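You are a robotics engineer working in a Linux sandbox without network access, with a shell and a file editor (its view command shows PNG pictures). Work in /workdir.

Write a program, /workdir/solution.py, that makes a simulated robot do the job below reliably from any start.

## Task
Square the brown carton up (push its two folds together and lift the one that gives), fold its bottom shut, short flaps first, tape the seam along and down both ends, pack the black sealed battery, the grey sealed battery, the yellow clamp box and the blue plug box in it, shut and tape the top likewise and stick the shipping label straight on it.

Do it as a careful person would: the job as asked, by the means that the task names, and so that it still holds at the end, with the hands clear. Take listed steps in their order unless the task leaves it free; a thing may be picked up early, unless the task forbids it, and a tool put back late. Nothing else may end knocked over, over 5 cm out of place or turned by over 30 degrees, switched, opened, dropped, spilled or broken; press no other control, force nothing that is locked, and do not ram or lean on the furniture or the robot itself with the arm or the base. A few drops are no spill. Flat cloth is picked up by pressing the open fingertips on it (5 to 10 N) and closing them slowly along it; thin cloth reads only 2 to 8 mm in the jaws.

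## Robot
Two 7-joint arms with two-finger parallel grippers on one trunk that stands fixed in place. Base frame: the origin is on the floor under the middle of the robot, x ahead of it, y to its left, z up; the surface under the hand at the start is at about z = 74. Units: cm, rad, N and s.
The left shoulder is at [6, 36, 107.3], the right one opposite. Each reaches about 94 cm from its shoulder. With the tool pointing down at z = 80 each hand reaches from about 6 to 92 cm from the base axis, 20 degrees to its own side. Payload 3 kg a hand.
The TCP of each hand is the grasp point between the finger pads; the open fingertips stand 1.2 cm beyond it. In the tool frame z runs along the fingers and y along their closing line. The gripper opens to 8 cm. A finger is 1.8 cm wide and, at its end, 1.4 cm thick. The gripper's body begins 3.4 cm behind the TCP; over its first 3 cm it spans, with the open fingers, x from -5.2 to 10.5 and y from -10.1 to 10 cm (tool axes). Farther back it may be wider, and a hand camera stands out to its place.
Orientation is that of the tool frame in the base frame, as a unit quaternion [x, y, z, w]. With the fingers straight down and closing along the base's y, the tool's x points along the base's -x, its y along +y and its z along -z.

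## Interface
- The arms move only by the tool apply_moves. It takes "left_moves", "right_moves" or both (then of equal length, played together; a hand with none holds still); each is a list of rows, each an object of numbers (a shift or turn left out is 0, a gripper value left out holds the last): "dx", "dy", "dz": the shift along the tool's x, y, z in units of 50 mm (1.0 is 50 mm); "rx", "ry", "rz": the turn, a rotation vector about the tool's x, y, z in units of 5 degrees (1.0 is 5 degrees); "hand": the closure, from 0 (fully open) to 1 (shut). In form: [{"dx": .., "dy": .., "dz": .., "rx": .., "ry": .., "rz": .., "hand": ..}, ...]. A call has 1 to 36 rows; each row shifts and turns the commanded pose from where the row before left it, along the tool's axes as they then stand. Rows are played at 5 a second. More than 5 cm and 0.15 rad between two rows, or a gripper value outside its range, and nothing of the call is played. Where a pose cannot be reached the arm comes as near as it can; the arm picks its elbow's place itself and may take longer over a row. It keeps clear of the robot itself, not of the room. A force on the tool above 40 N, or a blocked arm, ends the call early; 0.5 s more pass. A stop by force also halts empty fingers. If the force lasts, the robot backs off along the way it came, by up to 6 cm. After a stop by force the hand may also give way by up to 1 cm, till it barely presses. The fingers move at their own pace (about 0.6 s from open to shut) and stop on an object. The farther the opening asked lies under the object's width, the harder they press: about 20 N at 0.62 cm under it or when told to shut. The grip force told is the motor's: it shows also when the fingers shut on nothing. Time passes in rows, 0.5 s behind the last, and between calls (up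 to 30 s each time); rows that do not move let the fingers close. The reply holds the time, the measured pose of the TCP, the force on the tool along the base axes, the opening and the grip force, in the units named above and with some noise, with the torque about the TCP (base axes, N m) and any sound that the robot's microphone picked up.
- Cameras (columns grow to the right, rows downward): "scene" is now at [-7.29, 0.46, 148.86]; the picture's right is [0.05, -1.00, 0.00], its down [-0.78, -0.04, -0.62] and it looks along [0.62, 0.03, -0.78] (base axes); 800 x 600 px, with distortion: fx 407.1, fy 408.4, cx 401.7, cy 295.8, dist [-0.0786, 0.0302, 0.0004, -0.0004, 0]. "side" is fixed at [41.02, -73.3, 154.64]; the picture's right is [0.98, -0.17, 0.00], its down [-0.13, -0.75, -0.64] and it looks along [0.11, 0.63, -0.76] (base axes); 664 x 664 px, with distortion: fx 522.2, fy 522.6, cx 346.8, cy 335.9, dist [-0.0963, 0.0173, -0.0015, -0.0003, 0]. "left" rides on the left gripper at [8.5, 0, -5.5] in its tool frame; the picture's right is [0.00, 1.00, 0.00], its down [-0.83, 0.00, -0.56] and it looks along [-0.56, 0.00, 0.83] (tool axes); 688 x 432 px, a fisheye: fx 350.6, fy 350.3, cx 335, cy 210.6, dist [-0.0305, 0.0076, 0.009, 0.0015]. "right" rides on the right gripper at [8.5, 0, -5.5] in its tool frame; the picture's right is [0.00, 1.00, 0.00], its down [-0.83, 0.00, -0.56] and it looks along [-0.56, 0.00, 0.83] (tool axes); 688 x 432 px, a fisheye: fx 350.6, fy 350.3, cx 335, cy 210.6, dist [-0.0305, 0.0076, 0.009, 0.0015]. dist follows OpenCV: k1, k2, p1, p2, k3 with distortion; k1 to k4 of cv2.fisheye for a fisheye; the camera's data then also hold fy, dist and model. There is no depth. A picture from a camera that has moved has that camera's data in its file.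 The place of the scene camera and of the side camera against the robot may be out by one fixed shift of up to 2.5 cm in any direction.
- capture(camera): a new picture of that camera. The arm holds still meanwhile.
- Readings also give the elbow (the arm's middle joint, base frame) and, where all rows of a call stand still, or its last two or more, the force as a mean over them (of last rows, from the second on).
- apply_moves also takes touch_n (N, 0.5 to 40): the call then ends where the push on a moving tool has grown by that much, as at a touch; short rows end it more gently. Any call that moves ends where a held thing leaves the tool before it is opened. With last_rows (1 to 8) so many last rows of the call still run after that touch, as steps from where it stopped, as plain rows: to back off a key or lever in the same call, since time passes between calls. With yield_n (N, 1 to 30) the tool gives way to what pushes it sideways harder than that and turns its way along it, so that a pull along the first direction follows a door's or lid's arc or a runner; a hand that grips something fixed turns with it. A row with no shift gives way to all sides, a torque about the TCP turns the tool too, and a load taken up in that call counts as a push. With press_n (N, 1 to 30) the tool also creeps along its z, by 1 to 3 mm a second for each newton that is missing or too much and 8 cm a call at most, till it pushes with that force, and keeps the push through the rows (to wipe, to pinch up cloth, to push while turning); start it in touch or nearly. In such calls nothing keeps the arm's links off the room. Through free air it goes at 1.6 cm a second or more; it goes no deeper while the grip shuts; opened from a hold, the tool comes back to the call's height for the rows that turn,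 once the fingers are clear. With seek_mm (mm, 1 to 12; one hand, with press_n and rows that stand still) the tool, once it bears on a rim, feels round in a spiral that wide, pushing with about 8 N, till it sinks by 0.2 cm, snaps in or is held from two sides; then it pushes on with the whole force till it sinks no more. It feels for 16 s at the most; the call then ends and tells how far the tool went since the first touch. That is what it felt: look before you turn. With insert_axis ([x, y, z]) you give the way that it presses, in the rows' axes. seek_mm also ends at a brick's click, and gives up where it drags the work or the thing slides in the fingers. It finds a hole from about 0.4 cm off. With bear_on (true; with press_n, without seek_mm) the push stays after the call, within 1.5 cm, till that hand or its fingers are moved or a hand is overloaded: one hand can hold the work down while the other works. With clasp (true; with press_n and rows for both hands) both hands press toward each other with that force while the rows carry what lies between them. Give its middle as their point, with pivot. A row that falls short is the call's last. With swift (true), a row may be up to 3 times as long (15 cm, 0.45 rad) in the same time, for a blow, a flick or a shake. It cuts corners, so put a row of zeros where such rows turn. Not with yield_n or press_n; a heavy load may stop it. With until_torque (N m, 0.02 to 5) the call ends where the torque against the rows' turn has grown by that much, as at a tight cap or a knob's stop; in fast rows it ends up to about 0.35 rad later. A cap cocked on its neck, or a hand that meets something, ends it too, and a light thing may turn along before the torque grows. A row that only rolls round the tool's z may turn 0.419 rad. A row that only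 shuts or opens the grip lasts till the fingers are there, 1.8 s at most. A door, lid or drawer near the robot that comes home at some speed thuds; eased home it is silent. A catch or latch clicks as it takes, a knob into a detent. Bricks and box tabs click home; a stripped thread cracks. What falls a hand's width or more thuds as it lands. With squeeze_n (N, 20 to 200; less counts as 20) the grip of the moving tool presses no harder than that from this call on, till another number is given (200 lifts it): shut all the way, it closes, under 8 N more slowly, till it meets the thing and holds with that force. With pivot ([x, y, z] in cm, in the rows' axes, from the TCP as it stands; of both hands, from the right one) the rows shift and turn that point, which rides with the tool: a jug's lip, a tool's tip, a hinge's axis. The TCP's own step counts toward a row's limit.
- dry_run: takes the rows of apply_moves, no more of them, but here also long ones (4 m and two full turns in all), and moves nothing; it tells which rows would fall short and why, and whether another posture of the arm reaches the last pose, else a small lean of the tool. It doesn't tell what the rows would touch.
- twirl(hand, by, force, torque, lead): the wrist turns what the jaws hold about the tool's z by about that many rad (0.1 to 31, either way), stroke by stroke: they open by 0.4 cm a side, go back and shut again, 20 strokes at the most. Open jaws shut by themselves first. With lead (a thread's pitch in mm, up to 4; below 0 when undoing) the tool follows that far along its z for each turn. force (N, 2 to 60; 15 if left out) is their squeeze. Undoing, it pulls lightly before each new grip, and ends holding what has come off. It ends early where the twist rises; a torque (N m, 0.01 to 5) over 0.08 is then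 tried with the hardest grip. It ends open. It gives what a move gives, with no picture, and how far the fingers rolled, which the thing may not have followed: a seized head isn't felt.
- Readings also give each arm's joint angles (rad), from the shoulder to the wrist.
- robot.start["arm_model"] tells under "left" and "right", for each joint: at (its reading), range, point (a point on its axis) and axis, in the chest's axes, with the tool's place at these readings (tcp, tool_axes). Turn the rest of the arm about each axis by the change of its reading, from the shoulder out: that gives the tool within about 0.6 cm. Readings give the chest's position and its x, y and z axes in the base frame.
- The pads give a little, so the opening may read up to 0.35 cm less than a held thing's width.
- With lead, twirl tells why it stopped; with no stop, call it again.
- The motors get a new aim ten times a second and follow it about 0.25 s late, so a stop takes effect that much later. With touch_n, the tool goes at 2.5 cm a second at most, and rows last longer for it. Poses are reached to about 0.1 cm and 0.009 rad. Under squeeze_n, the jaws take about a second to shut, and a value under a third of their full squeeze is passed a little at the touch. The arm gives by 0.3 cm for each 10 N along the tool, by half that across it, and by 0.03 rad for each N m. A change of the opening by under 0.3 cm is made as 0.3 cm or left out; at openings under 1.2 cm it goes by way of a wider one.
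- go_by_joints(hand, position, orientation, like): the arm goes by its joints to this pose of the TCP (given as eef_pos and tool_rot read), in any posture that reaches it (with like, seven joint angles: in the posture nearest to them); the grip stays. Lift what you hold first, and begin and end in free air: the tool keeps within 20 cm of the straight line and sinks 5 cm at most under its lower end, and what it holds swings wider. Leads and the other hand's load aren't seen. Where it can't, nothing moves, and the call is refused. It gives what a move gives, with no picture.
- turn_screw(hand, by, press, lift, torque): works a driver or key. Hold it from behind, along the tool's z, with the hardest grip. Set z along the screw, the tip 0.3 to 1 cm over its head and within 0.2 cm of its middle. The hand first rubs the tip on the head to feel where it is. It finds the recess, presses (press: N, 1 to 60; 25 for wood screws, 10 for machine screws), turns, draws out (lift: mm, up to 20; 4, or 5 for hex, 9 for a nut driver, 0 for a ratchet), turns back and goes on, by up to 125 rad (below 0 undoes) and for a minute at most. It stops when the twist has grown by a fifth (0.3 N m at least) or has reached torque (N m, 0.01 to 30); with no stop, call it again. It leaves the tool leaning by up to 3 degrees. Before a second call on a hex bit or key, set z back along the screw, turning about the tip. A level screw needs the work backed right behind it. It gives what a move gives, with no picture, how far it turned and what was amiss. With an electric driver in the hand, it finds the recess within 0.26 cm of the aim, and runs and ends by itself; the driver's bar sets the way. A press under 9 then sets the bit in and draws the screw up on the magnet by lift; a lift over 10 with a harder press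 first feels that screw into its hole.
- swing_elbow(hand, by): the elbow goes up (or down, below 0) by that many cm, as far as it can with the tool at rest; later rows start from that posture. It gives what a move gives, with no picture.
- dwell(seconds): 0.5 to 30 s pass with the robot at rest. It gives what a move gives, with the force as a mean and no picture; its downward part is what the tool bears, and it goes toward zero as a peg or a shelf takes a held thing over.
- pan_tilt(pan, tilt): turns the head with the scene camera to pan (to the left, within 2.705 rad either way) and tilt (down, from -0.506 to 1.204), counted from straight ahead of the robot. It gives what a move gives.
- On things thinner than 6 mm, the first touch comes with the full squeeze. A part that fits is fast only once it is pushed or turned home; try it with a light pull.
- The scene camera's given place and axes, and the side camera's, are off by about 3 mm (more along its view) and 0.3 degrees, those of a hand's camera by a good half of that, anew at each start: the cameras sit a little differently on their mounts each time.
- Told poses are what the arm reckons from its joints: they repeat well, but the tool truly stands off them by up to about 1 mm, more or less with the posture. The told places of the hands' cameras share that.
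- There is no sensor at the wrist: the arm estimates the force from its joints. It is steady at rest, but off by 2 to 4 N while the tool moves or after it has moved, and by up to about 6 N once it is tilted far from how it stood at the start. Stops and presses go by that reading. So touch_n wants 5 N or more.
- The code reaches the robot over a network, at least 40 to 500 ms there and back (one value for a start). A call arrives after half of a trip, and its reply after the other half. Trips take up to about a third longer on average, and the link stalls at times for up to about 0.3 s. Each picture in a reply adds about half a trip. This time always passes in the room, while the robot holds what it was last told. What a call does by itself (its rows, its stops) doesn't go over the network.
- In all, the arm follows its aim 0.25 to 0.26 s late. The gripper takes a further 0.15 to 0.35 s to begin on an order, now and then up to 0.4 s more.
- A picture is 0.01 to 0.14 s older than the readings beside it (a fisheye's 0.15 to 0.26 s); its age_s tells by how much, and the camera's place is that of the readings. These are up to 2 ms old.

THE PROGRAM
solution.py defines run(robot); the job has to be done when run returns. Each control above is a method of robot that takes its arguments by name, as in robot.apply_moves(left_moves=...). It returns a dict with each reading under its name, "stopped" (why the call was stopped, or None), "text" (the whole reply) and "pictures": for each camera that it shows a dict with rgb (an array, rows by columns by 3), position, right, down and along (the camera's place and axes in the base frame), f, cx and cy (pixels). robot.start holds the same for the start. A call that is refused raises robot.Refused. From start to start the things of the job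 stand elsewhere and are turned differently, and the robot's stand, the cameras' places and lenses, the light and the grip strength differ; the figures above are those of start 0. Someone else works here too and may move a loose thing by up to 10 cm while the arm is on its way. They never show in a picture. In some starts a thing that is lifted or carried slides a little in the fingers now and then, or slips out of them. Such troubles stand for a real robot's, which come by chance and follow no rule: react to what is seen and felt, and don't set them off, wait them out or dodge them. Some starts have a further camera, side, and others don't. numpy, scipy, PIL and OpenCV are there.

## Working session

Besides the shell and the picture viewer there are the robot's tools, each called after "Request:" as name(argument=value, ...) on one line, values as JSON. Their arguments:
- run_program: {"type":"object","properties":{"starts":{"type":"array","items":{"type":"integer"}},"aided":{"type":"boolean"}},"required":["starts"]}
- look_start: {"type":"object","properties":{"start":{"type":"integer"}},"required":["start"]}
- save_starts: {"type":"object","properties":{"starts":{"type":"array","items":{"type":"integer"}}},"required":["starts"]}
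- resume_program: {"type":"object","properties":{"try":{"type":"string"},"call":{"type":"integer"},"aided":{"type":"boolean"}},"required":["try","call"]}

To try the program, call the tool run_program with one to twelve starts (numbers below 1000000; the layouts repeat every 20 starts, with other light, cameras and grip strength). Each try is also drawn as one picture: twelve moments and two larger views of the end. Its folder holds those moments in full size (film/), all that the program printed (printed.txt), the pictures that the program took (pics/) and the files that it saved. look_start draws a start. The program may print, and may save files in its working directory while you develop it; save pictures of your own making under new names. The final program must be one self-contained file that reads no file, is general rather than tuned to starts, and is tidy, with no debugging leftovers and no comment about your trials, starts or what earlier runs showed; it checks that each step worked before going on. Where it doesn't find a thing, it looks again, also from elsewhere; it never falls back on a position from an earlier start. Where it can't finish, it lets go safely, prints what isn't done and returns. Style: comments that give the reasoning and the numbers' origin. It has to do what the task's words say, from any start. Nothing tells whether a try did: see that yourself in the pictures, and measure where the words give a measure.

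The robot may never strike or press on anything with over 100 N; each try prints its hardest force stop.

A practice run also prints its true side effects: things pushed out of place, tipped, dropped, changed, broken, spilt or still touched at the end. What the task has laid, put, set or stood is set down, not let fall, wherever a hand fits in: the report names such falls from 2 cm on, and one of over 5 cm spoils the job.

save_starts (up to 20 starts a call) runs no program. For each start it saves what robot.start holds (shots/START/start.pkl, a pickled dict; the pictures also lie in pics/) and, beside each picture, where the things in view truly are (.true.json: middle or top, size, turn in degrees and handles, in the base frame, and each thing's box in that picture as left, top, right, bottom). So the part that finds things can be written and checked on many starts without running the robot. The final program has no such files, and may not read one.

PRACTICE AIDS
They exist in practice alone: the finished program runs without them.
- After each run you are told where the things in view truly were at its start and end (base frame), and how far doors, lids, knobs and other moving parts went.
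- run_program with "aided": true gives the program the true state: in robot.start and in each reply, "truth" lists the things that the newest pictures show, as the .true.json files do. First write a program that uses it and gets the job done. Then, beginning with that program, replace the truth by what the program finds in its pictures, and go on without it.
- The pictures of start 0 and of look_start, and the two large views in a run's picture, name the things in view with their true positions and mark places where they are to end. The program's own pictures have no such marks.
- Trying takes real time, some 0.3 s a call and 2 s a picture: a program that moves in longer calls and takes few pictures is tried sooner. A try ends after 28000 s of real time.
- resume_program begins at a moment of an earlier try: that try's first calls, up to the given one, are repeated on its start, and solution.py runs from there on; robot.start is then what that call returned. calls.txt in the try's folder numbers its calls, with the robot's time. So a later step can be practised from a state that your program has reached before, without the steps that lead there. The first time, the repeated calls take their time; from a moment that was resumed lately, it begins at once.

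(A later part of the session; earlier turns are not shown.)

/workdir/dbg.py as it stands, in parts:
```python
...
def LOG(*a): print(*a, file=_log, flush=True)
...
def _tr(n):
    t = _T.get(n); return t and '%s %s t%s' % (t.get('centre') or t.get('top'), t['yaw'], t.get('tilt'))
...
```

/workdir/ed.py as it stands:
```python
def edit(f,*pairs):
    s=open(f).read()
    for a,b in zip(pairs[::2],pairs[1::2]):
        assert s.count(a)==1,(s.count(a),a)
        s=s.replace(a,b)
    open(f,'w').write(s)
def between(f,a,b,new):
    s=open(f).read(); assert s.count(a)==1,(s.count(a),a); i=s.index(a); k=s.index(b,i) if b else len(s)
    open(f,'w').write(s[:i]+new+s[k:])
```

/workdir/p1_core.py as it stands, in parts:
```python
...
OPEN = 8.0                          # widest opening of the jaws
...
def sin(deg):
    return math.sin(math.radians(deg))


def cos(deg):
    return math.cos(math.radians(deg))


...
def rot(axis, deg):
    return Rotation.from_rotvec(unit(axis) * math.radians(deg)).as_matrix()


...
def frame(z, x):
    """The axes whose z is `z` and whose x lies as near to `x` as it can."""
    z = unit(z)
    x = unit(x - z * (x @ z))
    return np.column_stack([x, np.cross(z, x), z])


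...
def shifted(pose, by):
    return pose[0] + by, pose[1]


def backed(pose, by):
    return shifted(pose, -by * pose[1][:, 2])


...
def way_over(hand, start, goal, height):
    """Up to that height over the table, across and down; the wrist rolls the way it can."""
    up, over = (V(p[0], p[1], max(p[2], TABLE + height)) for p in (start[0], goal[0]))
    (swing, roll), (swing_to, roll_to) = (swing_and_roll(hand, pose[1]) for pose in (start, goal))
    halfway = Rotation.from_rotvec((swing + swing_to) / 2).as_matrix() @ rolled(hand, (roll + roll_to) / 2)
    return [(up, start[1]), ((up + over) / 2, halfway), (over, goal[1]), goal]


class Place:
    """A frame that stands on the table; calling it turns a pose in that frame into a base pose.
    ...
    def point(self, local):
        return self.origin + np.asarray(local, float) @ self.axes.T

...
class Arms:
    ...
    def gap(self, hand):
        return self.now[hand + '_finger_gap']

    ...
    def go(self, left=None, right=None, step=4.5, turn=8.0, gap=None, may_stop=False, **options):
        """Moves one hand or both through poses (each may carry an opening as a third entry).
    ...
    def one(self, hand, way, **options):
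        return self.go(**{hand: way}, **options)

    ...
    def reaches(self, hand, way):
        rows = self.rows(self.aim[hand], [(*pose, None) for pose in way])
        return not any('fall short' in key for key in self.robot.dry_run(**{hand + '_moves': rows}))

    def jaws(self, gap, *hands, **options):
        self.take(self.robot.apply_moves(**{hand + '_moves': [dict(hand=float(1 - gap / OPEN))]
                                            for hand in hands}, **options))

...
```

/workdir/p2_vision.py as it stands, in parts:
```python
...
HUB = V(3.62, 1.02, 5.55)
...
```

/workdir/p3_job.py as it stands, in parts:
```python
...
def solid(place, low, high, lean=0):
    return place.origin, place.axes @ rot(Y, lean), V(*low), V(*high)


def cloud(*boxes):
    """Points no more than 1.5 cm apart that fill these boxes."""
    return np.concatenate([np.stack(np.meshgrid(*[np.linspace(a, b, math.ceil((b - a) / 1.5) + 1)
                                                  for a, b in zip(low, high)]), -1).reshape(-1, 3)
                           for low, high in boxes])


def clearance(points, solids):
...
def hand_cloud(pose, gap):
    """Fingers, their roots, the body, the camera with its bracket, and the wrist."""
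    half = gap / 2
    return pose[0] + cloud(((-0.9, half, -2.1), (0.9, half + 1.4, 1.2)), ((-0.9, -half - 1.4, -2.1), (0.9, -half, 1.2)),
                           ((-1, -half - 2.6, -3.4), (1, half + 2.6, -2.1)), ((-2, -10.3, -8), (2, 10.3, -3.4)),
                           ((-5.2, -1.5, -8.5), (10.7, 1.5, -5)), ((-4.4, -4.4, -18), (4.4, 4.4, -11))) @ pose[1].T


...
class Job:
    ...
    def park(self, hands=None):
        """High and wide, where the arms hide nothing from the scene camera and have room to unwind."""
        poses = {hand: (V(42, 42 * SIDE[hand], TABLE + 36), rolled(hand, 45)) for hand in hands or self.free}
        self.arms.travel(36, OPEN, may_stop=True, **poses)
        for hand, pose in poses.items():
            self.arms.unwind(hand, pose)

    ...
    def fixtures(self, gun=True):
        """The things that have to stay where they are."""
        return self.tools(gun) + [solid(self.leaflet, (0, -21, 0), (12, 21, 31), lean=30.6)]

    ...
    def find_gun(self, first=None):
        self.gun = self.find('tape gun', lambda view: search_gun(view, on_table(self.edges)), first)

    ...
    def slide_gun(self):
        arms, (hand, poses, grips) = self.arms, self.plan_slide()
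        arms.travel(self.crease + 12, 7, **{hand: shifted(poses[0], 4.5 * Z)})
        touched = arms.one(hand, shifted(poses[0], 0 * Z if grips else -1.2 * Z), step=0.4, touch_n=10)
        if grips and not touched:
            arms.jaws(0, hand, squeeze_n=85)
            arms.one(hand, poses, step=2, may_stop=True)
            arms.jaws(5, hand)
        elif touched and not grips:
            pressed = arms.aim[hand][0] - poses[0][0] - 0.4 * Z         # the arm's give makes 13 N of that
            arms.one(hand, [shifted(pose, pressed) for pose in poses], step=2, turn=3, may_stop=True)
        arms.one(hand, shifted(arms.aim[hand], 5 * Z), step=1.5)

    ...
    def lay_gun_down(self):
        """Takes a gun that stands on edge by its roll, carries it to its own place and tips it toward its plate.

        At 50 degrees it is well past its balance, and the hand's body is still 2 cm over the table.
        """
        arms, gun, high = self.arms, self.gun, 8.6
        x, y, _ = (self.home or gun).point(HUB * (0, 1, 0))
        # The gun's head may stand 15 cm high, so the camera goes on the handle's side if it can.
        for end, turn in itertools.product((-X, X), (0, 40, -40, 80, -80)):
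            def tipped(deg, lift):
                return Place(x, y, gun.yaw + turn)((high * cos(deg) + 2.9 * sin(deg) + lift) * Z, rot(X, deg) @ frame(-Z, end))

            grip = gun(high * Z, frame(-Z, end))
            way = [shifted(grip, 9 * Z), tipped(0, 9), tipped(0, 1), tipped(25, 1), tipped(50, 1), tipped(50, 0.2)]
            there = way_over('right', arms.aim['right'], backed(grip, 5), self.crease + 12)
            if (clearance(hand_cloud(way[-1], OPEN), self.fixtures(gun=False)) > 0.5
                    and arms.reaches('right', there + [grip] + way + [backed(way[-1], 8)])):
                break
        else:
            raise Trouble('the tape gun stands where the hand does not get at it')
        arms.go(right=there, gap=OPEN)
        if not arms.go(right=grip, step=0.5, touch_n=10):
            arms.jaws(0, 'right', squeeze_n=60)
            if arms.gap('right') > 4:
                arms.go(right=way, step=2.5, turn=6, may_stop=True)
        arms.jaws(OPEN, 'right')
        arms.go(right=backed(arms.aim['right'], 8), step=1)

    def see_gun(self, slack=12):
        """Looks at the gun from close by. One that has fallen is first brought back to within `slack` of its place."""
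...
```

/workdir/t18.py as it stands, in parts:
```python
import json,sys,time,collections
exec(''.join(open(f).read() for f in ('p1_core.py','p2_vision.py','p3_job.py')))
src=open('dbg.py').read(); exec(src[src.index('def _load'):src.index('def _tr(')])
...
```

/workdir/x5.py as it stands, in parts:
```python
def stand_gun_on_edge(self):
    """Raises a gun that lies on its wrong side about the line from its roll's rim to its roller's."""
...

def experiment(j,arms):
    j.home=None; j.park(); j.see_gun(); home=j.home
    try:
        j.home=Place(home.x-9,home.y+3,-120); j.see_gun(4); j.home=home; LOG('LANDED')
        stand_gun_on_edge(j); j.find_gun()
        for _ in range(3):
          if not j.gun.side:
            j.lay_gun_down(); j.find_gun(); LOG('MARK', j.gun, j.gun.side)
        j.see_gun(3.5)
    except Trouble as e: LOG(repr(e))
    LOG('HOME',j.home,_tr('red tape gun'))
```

```bash
cd /workdir && ./lg2 118 170 | tail -70
```

```text
MARK (61.1, -31.6, -154.2 deg) 1
 464.2 slide_gun:785 R[58.4,-34.1,85.3] F[-2,-0,2] g7.0 G[61.2,-32.0,79.9]/-165/t26 w=88 
 465.9 slide_gun:786 R[58.4,-34.1,84.2] F[-1,0,3] g7.0 !! row 6 (right hand): TOUCH
 473.7 slide_gun:793 R[58.0,-34.0,83.8] F[-1,-1,1] g7.0 G[59.5,-31.1,79.2]/-158/t21 w=88 
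 481.5 slide_gun:793 R[52.4,-34.0,83.8] F[-1,-2,1] g7.0 G[59.5,-31.1,79.2]/-158/t21 
 483.7 slide_gun:793 R[55.0,-33.7,83.7] F[-2,-1,2] g7.0 G[59.5,-31.1,79.2]/-158/t21 w=88 
 485.1 slide_gun:794 R[55.0,-33.8,88.7] F[-1,-1,-0] g7.0 G[59.5,-31.1,79.2]/-158/t21 
 > find_gun ((59.5, -30.5, -151.9 deg), 1, '[59.5, -31.1, 79.2] -158.0 t21')
 542.5 slide_gun:785 R[63.0,-26.6,81.6] F[0,-1,1] g7.0 G[59.5,-31.1,79.2]/-158/t21 w=88 
 543.9 slide_gun:786 R[62.9,-26.6,80.7] F[-0,-1,2] g7.0 !! row 4 (right hand): TOUCH
 545.3 slide_gun:794 R[63.0,-26.7,85.7] F[0,-2,1] g7.0 
 > find_gun ((59.6, -30.6, -151.9 deg), 1, '[59.5, -31.1, 79.2] -158.0 t21')
 600.0 slide_gun:785 R[63.0,-26.6,81.5] F[-0,-2,2] g7.0 G[59.5,-31.1,79.2]/-158/t21 w=88 
 601.4 slide_gun:786 R[63.0,-26.7,80.7] F[0,0,2] g7.0 !! row 4 (right hand): TOUCH
 602.8 slide_gun:794 R[63.0,-26.7,85.6] F[0,-1,1] g7.0 
 > find_gun ((59.5, -30.5, -151.8 deg), 1, '[59.5, -31.1, 79.2] -158.0 t21')
 655.8 slide_gun:785 R[63.0,-26.7,81.5] F[-0,-1,1] g7.0 G[59.5,-31.1,79.2]/-158/t21 w=88 
 657.2 slide_gun:786 R[63.0,-26.6,80.7] F[1,-2,2] g7.0 !! row 4 (right hand): TOUCH
 658.6 slide_gun:794 R[62.9,-26.6,85.6] F[0,-1,1] g7.0 
 > find_gun ((59.4, -30.8, -150.3 deg), 1, '[59.5, -31.1, 79.2] -158.0 t21')
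 712.4 slide_gun:785 R[62.6,-26.8,81.5] F[-1,-2,2] g7.0 G[59.5,-31.1,79.2]/-158/t21 w=88 
 714.1 slide_gun:786 R[62.7,-26.9,80.5] F[0,-1,2] g7.0 !! row 6 (right hand): TOUCH
 715.5 slide_gun:794 R[62.7,-26.9,85.4] F[0,-1,2] g7.0 
 > find_gun ((59.1, -31.1, -149.7 deg), 1, '[59.5, -31.1, 79.2] -158.0 t21')
 770.1 slide_gun:785 R[62.3,-27.1,81.4] F[-1,-2,0] g7.0 G[59.5,-31.1,79.2]/-158/t21 w=88 
 772.2 slide_gun:786 R[62.3,-27.1,79.6] F[-1,-1,1] g7.0 !! row 8 (right hand): TOUCH
 773.6 slide_gun:794 R[62.3,-27.1,84.6] F[-0,-2,-1] g7.0 
 > find_gun ((59.5, -30.4, -152.0 deg), 1, '[59.5, -31.1, 79.2] -158.0 t21')
 828.3 slide_gun:785 R[63.0,-26.5,81.5] F[1,-2,2] g7.0 G[59.5,-31.1,79.2]/-158/t21 w=88 
 829.9 slide_gun:786 R[63.0,-26.6,80.6] F[-1,-3,1] g7.0 !! row 5 (right hand): TOUCH
 831.3 slide_gun:794 R[63.0,-26.5,85.5] F[1,-2,0] g7.0 
 > find_gun ((59.5, -30.5, -151.9 deg), 1, '[59.5, -31.1, 79.2] -158.0 t21')
 887.3 slide_gun:785 R[63.0,-26.6,81.5] F[-1,-1,1] g7.0 G[59.5,-31.1,79.2]/-158/t21 w=88 
 888.8 slide_gun:786 R[63.0,-26.7,80.7] F[0,-1,1] g7.0 !! row 5 (right hand): TOUCH
 890.2 slide_gun:794 R[63.0,-26.7,85.6] F[1,-2,0] g7.0 
 > find_gun ((59.1, -31.0, -149.8 deg), 1, '[59.5, -31.1, 79.2] -158.0 t21')
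 943.1 slide_gun:785 R[62.4,-26.9,81.5] F[-2,-1,0] g7.0 G[59.5,-31.1,79.2]/-158/t21 w=88 
 945.1 slide_gun:786 R[62.4,-27.0,79.7] F[-2,-3,1] g7.0 !! row 7 (right hand): TOUCH
 946.7 slide_gun:794 R[62.4,-27.0,84.6] F[-2,-2,-1] g7.0 
 > find_gun ((59.2, -31.0, -149.9 deg), 1, '[59.5, -31.1, 79.2] -158.0 t21')
1000.2 slide_gun:785 R[62.5,-27.0,81.5] F[1,-2,2] g7.0 G[59.5,-31.1,79.2]/-158/t21 w=88 
1001.7 slide_gun:786 R[62.5,-27.1,80.3] F[2,-2,2] g7.0 !! row 5 (right hand): TOUCH
1003.1 slide_gun:794 R[62.5,-27.1,85.3] F[-0,-2,0] g7.0 
 > find_gun ((59.5, -30.5, -151.6 deg), 1, '[59.5, -31.1, 79.2] -158.0 t21')
1056.4 slide_gun:785 R[63.0,-26.6,81.4] F[-1,-3,1] g7.0 G[59.5,-31.1,79.2]/-158/t21 w=88 
1058.0 slide_gun:786 R[63.0,-26.7,80.6] F[-0,-2,0] g7.0 !! row 5 (right hand): TOUCH
1059.4 slide_gun:794 R[63.0,-26.7,85.5] F[-0,-1,1] g7.0 
 > find_gun ((59.3, -30.9, -150.2 deg), 1, '[59.5, -31.1, 79.2] -158.0 t21')
1114.9 slide_gun:785 R[62.6,-26.9,81.5] F[-0,-1,2] g7.0 G[59.5,-31.1,79.2]/-158/t21 w=88 
1116.6 slide_gun:786 R[62.5,-26.9,80.4] F[-1,-2,2] g7.0 !! row 6 (right hand): TOUCH
1118.0 slide_gun:794 R[62.6,-26.8,85.3] F[0,-2,-0] g7.0 
 > find_gun ((59.3, -30.8, -150.2 deg), 1, '[59.5, -31.1, 79.2] -158.0 t21')
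1172.3 slide_gun:785 R[62.6,-26.9,81.5] F[-1,-2,2] g7.0 G[59.5,-31.1,79.2]/-158/t21 w=88 
1173.8 slide_gun:786 R[62.5,-26.8,80.5] F[-1,-3,4] g7.0 !! row 5 (right hand): TOUCH
1175.2 slide_gun:794 R[62.6,-26.8,85.5] F[0,-1,-0] g7.0 
 > find_gun ((59.5, -30.5, -152.0 deg), 1, '[59.5, -31.1, 79.2] -158.0 t21')
1229.1 slide_gun:785 R[62.9,-26.6,81.5] F[-1,-2,1] g7.0 G[59.5,-31.1,79.2]/-158/t21 w=88 
1230.5 slide_gun:786 R[62.9,-26.8,80.6] F[0,-3,0] g7.0 !! row 4 (right hand): TOUCH
1232.0 slide_gun:794 R[62.9,-26.7,85.6] F[-0,-2,0] g7.0 
 > find_gun ((59.3, -30.8, -150.1 deg), 1, '[59.5, -31.1, 79.2] -158.0 t21')
1284.2 slide_gun:785 R[62.6,-26.9,81.5] F[-1,-3,2] g7.0 G[59.5,-31.1,79.2]/-158/t21 w=88 
1285.8 slide_gun:786 R[62.6,-26.9,80.4] F[-1,-3,2] g7.0 !! row 5 (right hand): TOUCH
1287.2 slide_gun:794 R[62.6,-26.9,85.4] F[1,-2,2] g7.0 
 > find_gun ((59.4, -30.8, -150.1 deg), 1, '[59.5, -31.1, 79.2] -158.0 t21')
1341.0 slide_gun:785 R[62.7,-26.9,81.5] F[-1,-1,3] g7.0 G[59.5,-31.1,79.2]/-158/t21 w=88 
1342.8 slide_gun:786 R[62.6,-26.9,80.3] F[-1,-3,4] g7.0 G[59.4,-31.0,79.2]/-158/t21 w=88 !! row 6 (right hand): TOUCH
1344.2 slide_gun:794 R[62.6,-26.9,85.2] F[0,-3,1] g7.0 G[59.4,-31.0,79.2]/-159/t21 w=88 
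 > find_gun ((59.0, -30.7, -151.6 deg), 1, '[59.4, -31.0, 79.2] -159.0 t21')
Trouble('the tape gun could not be brought back to its place')
HOME (54.5, -35.8, 34.6 deg) [59.4, -31.0, 79.2] -159.0 t21
```

```bash
cd /workdir && ./lg2 118 170 | head -60; ls runs/118_start117/pics | tail -5; ls runs/118_start117/film
```

```text
 302.7 see_gun:854 R[49.5,-41.2,96.6] F[-2,-0,1] g8.0 G[54.5,-35.6,76.9]/35/t0 
 308.0 slide_gun:785 R[48.3,-42.3,81.5] F[-2,-0,2] g7.0 G[54.5,-35.6,76.9]/35/t0 
 311.0 slide_gun:786 R[48.3,-42.3,76.9] F[-1,-1,2] g7.0 
 312.4 slide_gun:788 L[42.1,42.0,110.0] F[0,-1,-0] g8.0 R[48.3,-42.3,76.9] F[-2,-1,2] g2.2/38N Gh[-5.9,-0.0,-1.5]/35/t0 
 318.2 slide_gun:789 R[37.3,-24.7,76.9] F[-2,-2,2] g2.2/37N Gh[-6.0,-0.1,-1.6]/-60/t0 
 319.6 slide_gun:790 L[42.1,42.0,110.0] F[-0,-1,-0] g8.0 R[37.3,-24.6,76.9] F[-0,-1,2] g5.0 G[43.3,-31.5,76.9]/-60/t0 
 321.1 slide_gun:794 R[37.3,-24.6,81.8] F[-1,-2,1] g5.0 
 > find_gun ((43.3, -31.5, -60.0 deg), 1, '[43.3, -31.5, 76.9] -60.0 t0')
 336.5 slide_gun:785 R[35.3,-21.2,81.6] F[-1,-2,2] g7.0 G[43.3,-31.5,76.9]/-60/t0 
 339.6 slide_gun:786 R[35.3,-21.3,77.0] F[-2,-1,1] g7.0 
 340.9 slide_gun:788 L[42.0,41.9,110.0] F[-1,-1,-0] g8.0 R[35.3,-21.3,77.0] F[-2,-1,1] g2.2/37N Gh[15.5,-3.6,2.3]/-60/t0 
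 344.6 slide_gun:789 R[50.0,-18.5,77.0] F[-1,-1,3] g2.2/38N Gh[15.5,-3.6,2.4]/-114/t0 
 345.8 slide_gun:790 L[42.0,41.9,110.0] F[-1,-1,0] g8.0 R[50.0,-18.5,77.0] F[-1,-2,1] g5.0 G[46.4,-31.0,76.9]/-114/t0 
 347.2 slide_gun:794 R[50.0,-18.6,82.0] F[-2,-1,1] g5.0 
 > find_gun ((46.5, -31.0, -114.2 deg), 1, '[46.4, -31.0, 76.9] -114.0 t0')
 357.4 see_gun:854 R[47.9,-23.8,96.6] F[-2,-2,1] g8.0 G[46.4,-31.0,76.9]/-114/t0 w=88 
LANDED
 360.6 stand_gun_:1385 R[47.2,-24.9,82.0] F[-2,-1,3] g6.0 G[46.4,-31.0,76.9]/-114/t0 
 363.4 stand_gun_:1386 R[47.2,-24.8,76.9] F[-2,-1,1] g6.0 
 364.8 stand_gun_:1388 L[42.0,42.0,110.0] F[0,-1,-1] g8.0 R[47.2,-24.8,76.9] F[-2,-1,2] g2.2/37N Gh[-3.1,-0.1,-1.0]/-115/t0 
 371.0 stand_gun_:1389 R[52.5,-40.7,88.2] F[2,-2,15] g2.2/38N Gh[-3.0,-0.1,-1.0]/-161/t90 
 373.0 stand_gun_:1390 L[42.0,42.0,110.0] F[-2,-1,-1] g8.0 R[52.5,-40.8,88.3] F[-0,-1,4] g8.0 G[49.5,-41.7,82.7]/-162/t90 
 375.2 stand_gun_:1391 R[54.6,-47.6,87.8] F[-1,-1,4] g8.0 G[49.5,-41.7,82.7]/-162/t90 right hand orow 8 (row 8: joint 1, 2 at its end (1 is at the shoulder); short by 0.6
 > find_gun ((48.1, -43.1, -168.0 deg), 0, '[49.5, -41.7, 82.7] -162.0 t90')
 392.3 lay_gun_do:833 R[48.1,-43.1,87.8] F[-1,-1,3] g8.0 G[53.0,-40.5,81.6]/-161/t90 
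 394.9 lay_gun_do:834 R[48.2,-43.0,82.7] F[0,0,2] g8.0 G[55.5,-39.6,80.1]/-159/t90 
 396.8 lay_gun_do:835 L[42.0,42.0,110.0] F[-0,0,-0] g8.0 R[48.2,-43.0,82.7] F[-0,1,2] g5.5/37N G[55.7,-40.9,80.2]/-163/t91 
 402.2 lay_gun_do:837 R[54.0,-35.0,82.2] F[-1,-1,3] g5.4/35N G[62.1,-34.5,81.6]/-163/t40 
 403.4 lay_gun_do:838 L[42.0,42.0,110.0] F[0,-2,0] g8.0 R[54.0,-35.0,82.0] F[-2,0,1] g8.0 G[62.1,-33.8,80.8]/-162/t45 
 405.8 lay_gun_do:839 R[52.7,-28.9,87.2] F[-1,-1,1] g8.0 G[61.2,-32.0,79.9]/-165/t26 w=88 
 > find_gun ((61.1, -31.6, -154.2 deg), 1, '[61.2, -32.0, 79.9] -165.0 t26')
MARK (61.1, -31.6, -154.2 deg) 1
 464.2 slide_gun:785 R[58.4,-34.1,85.3] F[-2,-0,2] g7.0 G[61.2,-32.0,79.9]/-165/t26 w=88 
 465.9 slide_gun:786 R[58.4,-34.1,84.2] F[-1,0,3] g7.0 !! row 6 (right hand): TOUCH
 473.7 slide_gun:793 R[58.0,-34.0,83.8] F[-1,-1,1] g7.0 G[59.5,-31.1,79.2]/-158/t21 w=88 
 481.5 slide_gun:793 R[52.4,-34.0,83.8] F[-1,-2,1] g7.0 G[59.5,-31.1,79.2]/-158/t21 
 483.7 slide_gun:793 R[55.0,-33.7,83.7] F[-2,-1,2] g7.0 G[59.5,-31.1,79.2]/-158/t21 w=88 
 485.1 slide_gun:794 R[55.0,-33.8,88.7] F[-1,-1,-0] g7.0 G[59.5,-31.1,79.2]/-158/t21 
 > find_gun ((59.5, -30.5, -151.9 deg), 1, '[59.5, -31.1, 79.2] -158.0 t21')
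 542.5 slide_gun:785 R[63.0,-26.6,81.6] F[0,-1,1] g7.0 G[59.5,-31.1,79.2]/-158/t21 w=88 
 543.9 slide_gun:786 R[62.9,-26.6,80.7] F[-0,-1,2] g7.0 !! row 4 (right hand): TOUCH
 545.3 slide_gun:794 R[63.0,-26.7,85.7] F[0,-2,1] g7.0 
 > find_gun ((59.6, -30.6, -151.9 deg), 1, '[59.5, -31.1, 79.2] -158.0 t21')
 600.0 slide_gun:785 R[63.0,-26.6,81.5] F[-0,-2,2] g7.0 G[59.5,-31.1,79.2]/-158/t21 w=88 
 601.4 slide_gun:786 R[63.0,-26.7,80.7] F[0,0,2] g7.0 !! row 4 (right hand): TOUCH
 602.8 slide_gun:794 R[63.0,-26.7,85.6] F[0,-1,1] g7.0 
 > find_gun ((59.5, -30.5, -151.8 deg), 1, '[59.5, -31.1, 79.2] -158.0 t21')
 655.8 slide_gun:785 R[63.0,-26.7,81.5] F[-0,-1,1] g7.0 G[59.5,-31.1,79.2]/-158/t21 w=88 
 657.2 slide_gun:786 R[63.0,-26.6,80.7] F[1,-2,2] g7.0 !! row 4 (right hand): TOUCH
 658.6 slide_gun:794 R[62.9,-26.6,85.6] F[0,-1,1] g7.0 
 > find_gun ((59.4, -30.8, -150.3 deg), 1, '[59.5, -31.1, 79.2] -158.0 t21')
 712.4 slide_gun:785 R[62.6,-26.8,81.5] F[-1,-2,2] g7.0 G[59.5,-31.1,79.2]/-158/t21 w=88 
 714.1 slide_gun:786 R[62.7,-26.9,80.5] F[0,-1,2] g7.0 !! row 6 (right hand): TOUCH
 715.5 slide_gun:794 R[62.7,-26.9,85.4] F[0,-1,2] g7.0 
 > find_gun ((59.1, -31.1, -149.7 deg), 1, '[59.5, -31.1, 79.2] -158.0 t21')
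 770.1 slide_gun:785 R[62.3,-27.1,81.4] F[-1,-2,0] g7.0 G[59.5,-31.1,79.2]/-158/t21 w=88 
 772.2 slide_gun:786 R[62.3,-27.1,79.6] F[-1,-1,1] g7.0 !! row 8 (right hand): TOUCH
 773.6 slide_gun:794 R[62.3,-27.1,84.6] F[-0,-2,-1] g7.0 
 > find_gun ((59.5, -30.4, -152.0 deg), 1, '[59.5, -31.1, 79.2] -158.0 t21')
 828.3 slide_gun:785 R[63.0,-26.5,81.5] F[1,-2,2] g7.0 G[59.5,-31.1,79.2]/-158/t21 w=88 
654_left.png
657_left.json
657_left.png
660_right.json
660_right.png
00_287s.png
01_347s.png
02_385s.png
03_461s.png
04_549s.png
05_641s.png
06_719s.png
07_835s.png
08_950s.png
09_1064s.png
10_1179s.png
11_1390s.png
```

View /workdir/runs/118_start117/film.png

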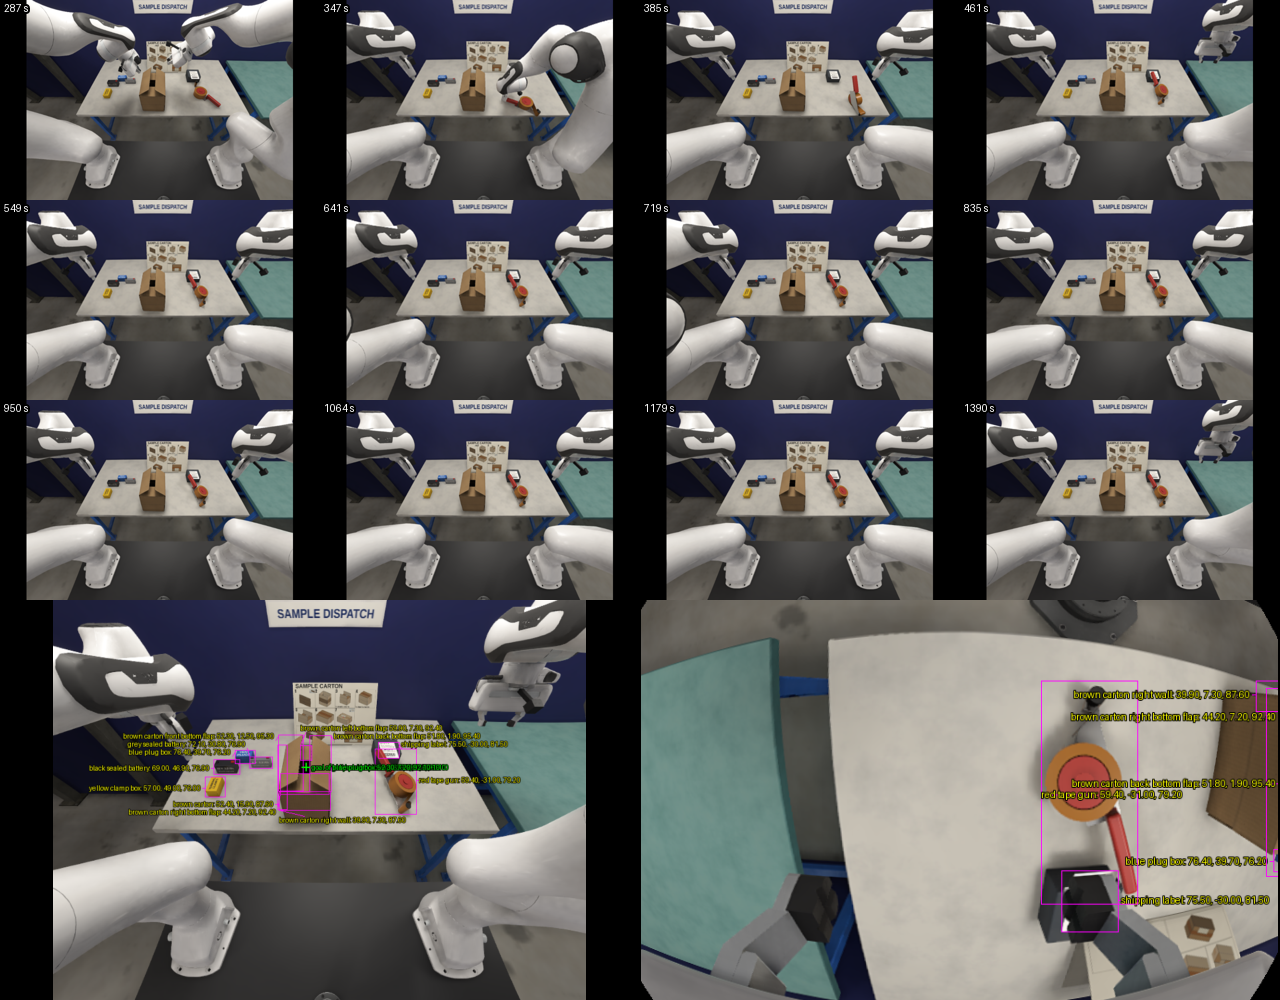

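```bash
cd /workdir && cat > e.py <<'EOF'
from ed import *
edit('p3_job.py', '''        if grips and not touched:
            arms.jaws(0, hand, squeeze_n=85)
            arms.one(hand, poses, step=2, may_stop=True)
            arms.jaws(5, hand)
        elif touched and not grips:
            pressed = arms.aim[hand][0] - poses[0][0] - 0.4 * Z         # the arm's give makes 13 N of that
            arms.one(hand, [shifted(pose, pressed) for pose in poses], step=2, turn=3, may_stop=True)
''','''        raised = arms.aim[hand][0] - poses[0][0]                        # it may lean on something
        if grips:
            arms.jaws(0, hand, squeeze_n=85)
            if arms.gap(hand) > 1.5:
                arms.one(hand, [shifted(pose, raised) for pose in poses], step=2, may_stop=True)
            arms.jaws(6, hand)
        elif touched:
            # The arm's give makes 13 N of these 0.4 cm.
            arms.one(hand, [shifted(pose, raised - 0.4 * Z) for pose in poses], step=2, turn=3, may_stop=True)
''',
'''        x, y, _ = (self.home or gun).point(HUB * (0, 1, 0))
''','''        x, y, _ = (self.home or gun).point(HUB * (0, 1, 0))
        others = self.fixtures(gun=False) + [solid(self.box, (-12.5, -9, 0), (12.5, 9, self.crease))]
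''',
'''        for end, turn in itertools.product((-X, X), (0, 40, -40, 80, -80)):
            def tipped(deg, lift):
                return Place(x, y, gun.yaw + turn)((high * cos(deg) + 2.9 * sin(deg) + lift) * Z, rot(X, deg) @ frame(-Z, end))

''','''        for end, nearer, turn in itertools.product((-X, X), (3, 9), (0, 40, -40, 80, -80)):
            def tipped(deg, lift):
                return there((high * cos(deg) + 2.9 * sin(deg) + lift) * Z, rot(X, deg) @ frame(-Z, end))

            there = Place(x - nearer, y, gun.yaw + turn)
''',
'''            there = way_over('right', arms.aim['right'], backed(grip, 5), self.crease + 12)
            if (clearance(hand_cloud(way[-1], OPEN), self.fixtures(gun=False)) > 0.5
                    and arms.reaches('right', there + [grip] + way + [backed(way[-1], 8)])):
''','''            over = way_over('right', arms.aim['right'], backed(grip, 5), self.crease + 12)
            needed = np.concatenate([hand_cloud(way[-1], OPEN), there.point(cloud(((-20, -8, 0), (20, 6, 0))))])
            if clearance(needed, others) > 0.5 and arms.reaches('right', over + [grip] + way + [backed(way[-1], 8)]):
''',
'''        arms.go(right=there, gap=OPEN)
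''','''        arms.go(right=over, gap=OPEN)
''')
EOF
PYTHONPATH=. python3 e.py; grep -n "^def clearance" -A14 p*.py;  grep -n "^def cloud" -A8 p*.py; grep -n "^def solid" -A6 p*.py
```

```text
p3_job.py:17:def clearance(points, solids):
p3_job.py-18-    least = 99.0
p3_job.py-19-    for origin, axes, low, high in solids:
p3_job.py-20-        local = (points - origin) @ axes
p3_job.py-21-        out = np.maximum(low - local, local - high)
p3_job.py-22-        least = min(least, (np.linalg.norm(np.maximum(out, 0), axis=1) + np.minimum(out.max(1), 0)).min())
p3_job.py-23-    return least
p3_job.py-24-
p3_job.py-25-
p3_job.py-26-def corners(solids):
p3_job.py-27-    return np.concatenate([origin + block(low, high).reshape(-1, 3) @ axes.T for origin, axes, low, high in solids])
p3_job.py-28-
p3_job.py-29-
p3_job.py-30-def hand_cloud(pose, gap):
p3_job.py-31-    """Fingers, their roots, the body, the camera with its bracket, and the wrist."""
p3_job.py:10:def cloud(*boxes):
p3_job.py-11-    """Points no more than 1.5 cm apart that fill these boxes."""
p3_job.py-12-    return np.concatenate([np.stack(np.meshgrid(*[np.linspace(a, b, math.ceil((b - a) / 1.5) + 1)
p3_job.py-13-                                                  for a, b in zip(low, high)]), -1).reshape(-1, 3)
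p3_job.py-14-                           for low, high in boxes])
p3_job.py-15-
p3_job.py-16-
p3_job.py-17-def clearance(points, solids):
p3_job.py-18-    least = 99.0
p3_job.py:6:def solid(place, low, high, lean=0):
p3_job.py-7-    return place.origin, place.axes @ rot(Y, lean), V(*low), V(*high)
p3_job.py-8-
p3_job.py-9-
p3_job.py-10-def cloud(*boxes):
p3_job.py-11-    """Points no more than 1.5 cm apart that fill these boxes."""
p3_job.py-12-    return np.concatenate([np.stack(np.meshgrid(*[np.linspace(a, b, math.ceil((b - a) / 1.5) + 1)
```

```bash
cd /workdir && python3 - <<'EOF'
s=open('/workdir/x5.py').read()
i=s.index('def experiment')
s=s[:i]+'''def lay_wrong(self):
    arms, gun, high = self.arms, self.gun, 8.6
    there=Place(48,-40,gun.yaw+50)
    def tipped(deg, lift):
        return there((high * cos(deg) + 2.9 * sin(deg) + lift) * Z, rot(X, -deg) @ frame(-Z, -X))
    grip = gun(high * Z, frame(-Z, -X))
    way = [shifted(grip, 9 * Z), tipped(0, 9), tipped(0, 1), tipped(25, 1), tipped(50, 1), tipped(50, 0.2)]
    arms.go(right=way_over('right', arms.aim['right'], backed(grip, 5), self.crease + 12), gap=OPEN)
    arms.go(right=grip, step=0.5, touch_n=10)
    arms.jaws(0, 'right', squeeze_n=60)
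    arms.go(right=way, step=2.5, turn=6, may_stop=True)
    arms.jaws(OPEN, 'right')
    arms.go(right=backed(arms.aim['right'], 8), step=1)


def experiment(j,arms):
    j.home=None; j.park(); j.see_gun(); home=j.home
    try:
        j.home=Place(home.x-9,home.y+3,-120); j.see_gun(4); j.home=home; LOG('LANDED')
        stand_gun_on_edge(j); j.find_gun()
        lay_wrong(j); j.find_gun(); LOG('MARK', j.gun, j.gun.side)
        j.see_gun(3.5)
    except Trouble as e: LOG(repr(e))
    LOG('HOME',j.home,_tr('red tape gun'))
'''
open('/workdir/x5.py','w').write(s)
EOF
./mk x=x5.py 098_start117 4
```

```text
try 098_start117 call 119
```

Request:
resume_program(try="098_start117", call=119, aided=true)

```text
start 117: the program ran to its end; ended at 506 s after 74 calls; force stops 0; side effects: none; picture: runs/119_start117/film.png
truly, at the start (base frame, cm): brown carton middle [58.0, 8.5, 74.2], turned -90.0 degrees; black sealed battery middle [62.9, 36.3, 76.9], turned -64.0 degrees; brown carton inside top [53.5, 8.5, 82.8], turned -90.0 degrees; grey sealed battery middle [57.7, 46.6, 76.9], turned 5.0 degrees; yellow clamp box middle [77.5, 18.4, 76.0], turned 23.0 degrees; blue plug box middle [76.4, 39.7, 76.2], turned -89.0 degrees; shipping label middle [75.5, -30.0, 81.5], turned -90.0 degrees; brown carton back bottom flap middle [48.6, -8.5, 75.2], turned to 0.0 degrees (shut 90.0, open 0.0); brown carton right bottom flap middle [49.0, -12.0, 74.5], turned to -0.0 degrees (shut 90.0, open 0.0); brown carton back wall middle [58.0, -8.5, 75.2], turned to 178.0 degrees (shut 90.0, open 0.0); brown carton right wall middle [58.0, -12.0, 74.5], turned to 2.0 degrees (shut 90.0, open 0.0); brown carton front bottom flap middle [48.6,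 8.5, 74.2], turned to 0.0 degrees (shut 90.0, open 0.0); brown carton left bottom flap middle [49.0, 12.0, 74.9], turned to 0.0 degrees (shut 90.0, open 0.0); brown carton back top flap middle [67.4, -8.5, 75.2], turned to 0.0 degrees (shut 90.0, open 0.0); brown carton right top flap middle [67.0, -12.0, 74.5], turned to -0.0 degrees (shut 90.0, open 0.0); brown carton left wall middle [58.0, 12.0, 74.9], turned to 2.0 degrees (shut 90.0, open 0.0)
truly, at the end (base frame, cm): brown carton middle [52.4, 15.9, 87.6], turned 180.0 degrees; black sealed battery middle [69.0, 46.9, 76.9], turned -90.0 degrees; brown carton inside top [52.3, 7.2, 92.1], turned 180.0 degrees; grey sealed battery middle [72.1, 30.8, 76.9], turned -90.0 degrees; yellow clamp box middle [57.0, 49.0, 76.0], turned 0.0 degrees; blue plug box middle [76.4, 39.7, 76.2], turned -89.0 degrees; shipping label middle [75.5, -30.0, 81.5], turned -90.0 degrees; red tape gun middle [53.0, -36.8, 76.9], turned 40.0 degrees; brown carton front bottom flap middle [52.3, 12.5, 95.3], turned to 53.0 degrees (shut 90.0, open 0.0); label feeder middle [78.1, -30.0, 77.7], turned -90.0 degrees; brown carton right bottom flap middle [44.2, 7.2, 92.4], turned to 88.5 degrees (shut 90.0, open 0.0); brown carton right wall middle [39.9, 7.3, 87.6], turned to 88.4 degrees (shut 90.0, open 0.0); brown carton front top flap middle [52.3, 15.8, 78.3], turned to 1.6 degrees (shut 90.0, open 0.0); brown carton back wall middle [51.8, -1.4, 87.6], turned to 91.6 degrees (shut 90.0, open 0.0); brown carton left bottom flap middle [59.9, 7.3, 92.4], turned to 88.6 degrees (shut 90.0, open 0.0); brown carton back bottom flap middle [51.8, 1.9, 95.4], turned to 50.7 degrees (shut 90.0, open 0.0)
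truly, parts that move: brown carton back bottom flap turns from 90 (shut) to 0 (open) degrees: 0 at the start, 0 to 50.7 on the way, 50.7 at the end; brown carton right bottom flap turns from 90 (shut) to 0 (open) degrees: -0 at the start, -0 to 88.5 on the way, 88.5 at the end; brown carton back wall turns from 90 (shut) to 0 (open) degrees: 178 at the start, 91.6 to 178 on the way, 91.6 at the end; brown carton right wall turns from 90 (shut) to 0 (open) degrees: 2 at the start, 2 to 88.4 on the way, 88.4 at the end; brown carton front bottom flap turns from 90 (shut) to 0 (open) degrees: 0 at the start, 0 to 53 on the way, 53 at the end; brown carton left bottom flap turns from 90 (shut) to 0 (open) degrees: 0 at the start, 0 to 88.6 on the way, 88.6 at the end; brown carton back top flap turns from 90 (shut) to 0 (open) degrees: 0 at the start, 0 to 0.8 on the way, 0.8 at the end; brown carton right top flap turns from 90 (shut) to 0 (open) degrees: -0 at the start, -0 to -0 on the way, -0 at the end
```

```bash
cd /workdir && ./lg2 119 170 | sed -n '23,75p'
```

```text
 379.0 stand_gun_:1395 R[54.6,-47.6,87.7] F[-1,-2,4] g8.0 G[49.6,-41.7,82.7]/-161/t90 right hand orow 9 (row 9: joint 1, 2 at its end (1 is at the shoulder); short by 0.7
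 > find_gun ((48.1, -43.1, -168.0 deg), 0, '[49.6, -41.7, 82.7] -161.0 t90')
 395.7 lay_wrong:1405 R[48.1,-43.1,87.7] F[-3,-1,2] g8.0 
 398.3 lay_wrong:1406 R[48.1,-43.1,82.7] F[-2,-0,2] g8.0 
 400.3 lay_wrong:1407 L[42.0,42.0,110.0] F[1,-1,1] g8.0 R[48.1,-43.1,82.7] F[-2,0,2] g5.6/38N 
 406.6 lay_wrong:1408 R[48.0,-40.0,82.1] F[-3,-2,-2] g5.5/33N 
 407.8 lay_wrong:1409 L[42.0,42.0,110.0] F[0,-1,-0] g8.0 R[48.0,-40.0,82.1] F[-2,-2,1] g8.0 
 410.2 lay_wrong:1410 R[53.4,-42.9,87.2] F[-4,-0,-2] g8.0 
 > find_gun ((55.8, -36.7, -94.4 deg), -1, '[56.0, -36.9, 76.7] -98.0 t176')
MARK (55.8, -36.7, -94.4 deg) -1
 425.9 slide_gun:785 R[58.6,-24.1,81.5] F[-1,-2,2] g7.0 G[56.0,-36.9,76.7]/-98/t176 w=88 
 428.9 slide_gun:786 R[58.6,-24.1,76.9] F[-1,-1,2] g7.0 
 430.7 slide_gun:789 L[42.0,42.0,110.0] F[-0,-2,1] g8.0 R[58.6,-24.1,76.9] F[-1,-1,2] g2.2/37N Gh[15.6,-0.1,2.5]/-95/t176 w=88 
 435.1 slide_gun:791 R[44.1,-16.4,77.0] F[1,-1,2] g2.2/38N Gh[15.5,-0.1,2.5]/-47/t176 
 436.3 slide_gun:792 L[42.0,42.0,110.0] F[0,-1,-0] g8.0 R[44.1,-16.4,77.0] F[-0,-0,2] g6.0 G[51.7,-27.0,76.7]/-47/t176 
 437.8 slide_gun:796 R[44.1,-16.5,82.0] F[-1,-0,1] g6.0 
 > find_gun ((51.3, -27.1, -46.8 deg), -1, '[51.7, -27.0, 76.7] -47.0 t176')
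 447.7 see_gun:858 R[47.7,-20.6,96.7] F[-1,-0,1] g8.0 G[51.7,-27.0,76.7]/-47/t176 w=88 
 454.9 turn_gun_o:807 R[46.2,-18.5,81.9] F[-0,1,0] g6.0 G[51.7,-27.0,76.7]/-47/t176 
 457.5 turn_gun_o:808 R[46.2,-18.5,77.0] F[-1,1,2] g6.0 
 459.1 turn_gun_o:810 L[42.0,42.0,110.1] F[0,-0,-1] g8.0 R[46.2,-18.5,77.0] F[-1,1,2] g2.2/37N Gh[7.6,-0.0,8.7]/-47/t176 
 465.6 turn_gun_o:811 R[46.2,-47.3,89.4] F[3,-2,5] g2.2/38N Gh[7.6,-0.1,8.8]/28/t58 
 467.2 turn_gun_o:812 L[42.0,42.0,110.1] F[1,-0,-1] g8.0 R[46.2,-47.3,89.3] F[2,-2,5] g8.0 G[51.8,-42.2,82.5]/28/t57 
 469.6 turn_gun_o:813 R[41.9,-54.1,90.0] F[-0,-2,3] g8.0 G[48.8,-47.0,81.4]/28/t41 
 > find_gun ((50.1, -51.5, 43.4 deg), 1, '[50.3, -51.4, 76.9] 43.0 t0')
 488.4 slide_gun:785 R[47.8,-56.4,81.4] F[-2,0,1] g7.0 G[50.3,-51.4,76.9]/43/t0 
 491.4 slide_gun:786 R[47.8,-56.1,77.0] F[-1,-1,-1] g7.0 
 493.2 slide_gun:789 L[42.0,42.0,109.9] F[-0,-1,-2] g8.0 R[47.8,-56.1,77.0] F[-1,-1,-0] g2.2/37N Gh[-2.1,-0.1,-0.8]/43/t0 
 496.8 slide_gun:791 R[50.4,-41.3,77.0] F[-3,-1,6] g2.2/38N Gh[-2.1,-0.1,-0.8]/40/t0 
 498.1 slide_gun:792 L[42.0,42.0,109.9] F[-1,-0,-1] g8.0 R[50.4,-41.3,77.0] F[-1,0,1] g6.0 G[53.0,-36.8,76.9]/40/t0 
 499.5 slide_gun:796 R[50.4,-41.4,81.9] F[-2,0,0] g6.0 
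 > find_gun ((52.9, -37.0, 40.3 deg), 1, '[53.0, -36.8, 76.9] 40.0 t0')
 505.5 see_gun:858 R[48.5,-42.9,96.5] F[-3,-0,0] g8.0 G[53.0,-36.8,76.9]/40/t0 
HOME (54.5, -35.8, 34.5 deg) [53.0, -36.8, 76.9] 40.0 t0
```

```bash
cd /workdir && ./mk
```

```text
(no output)
```

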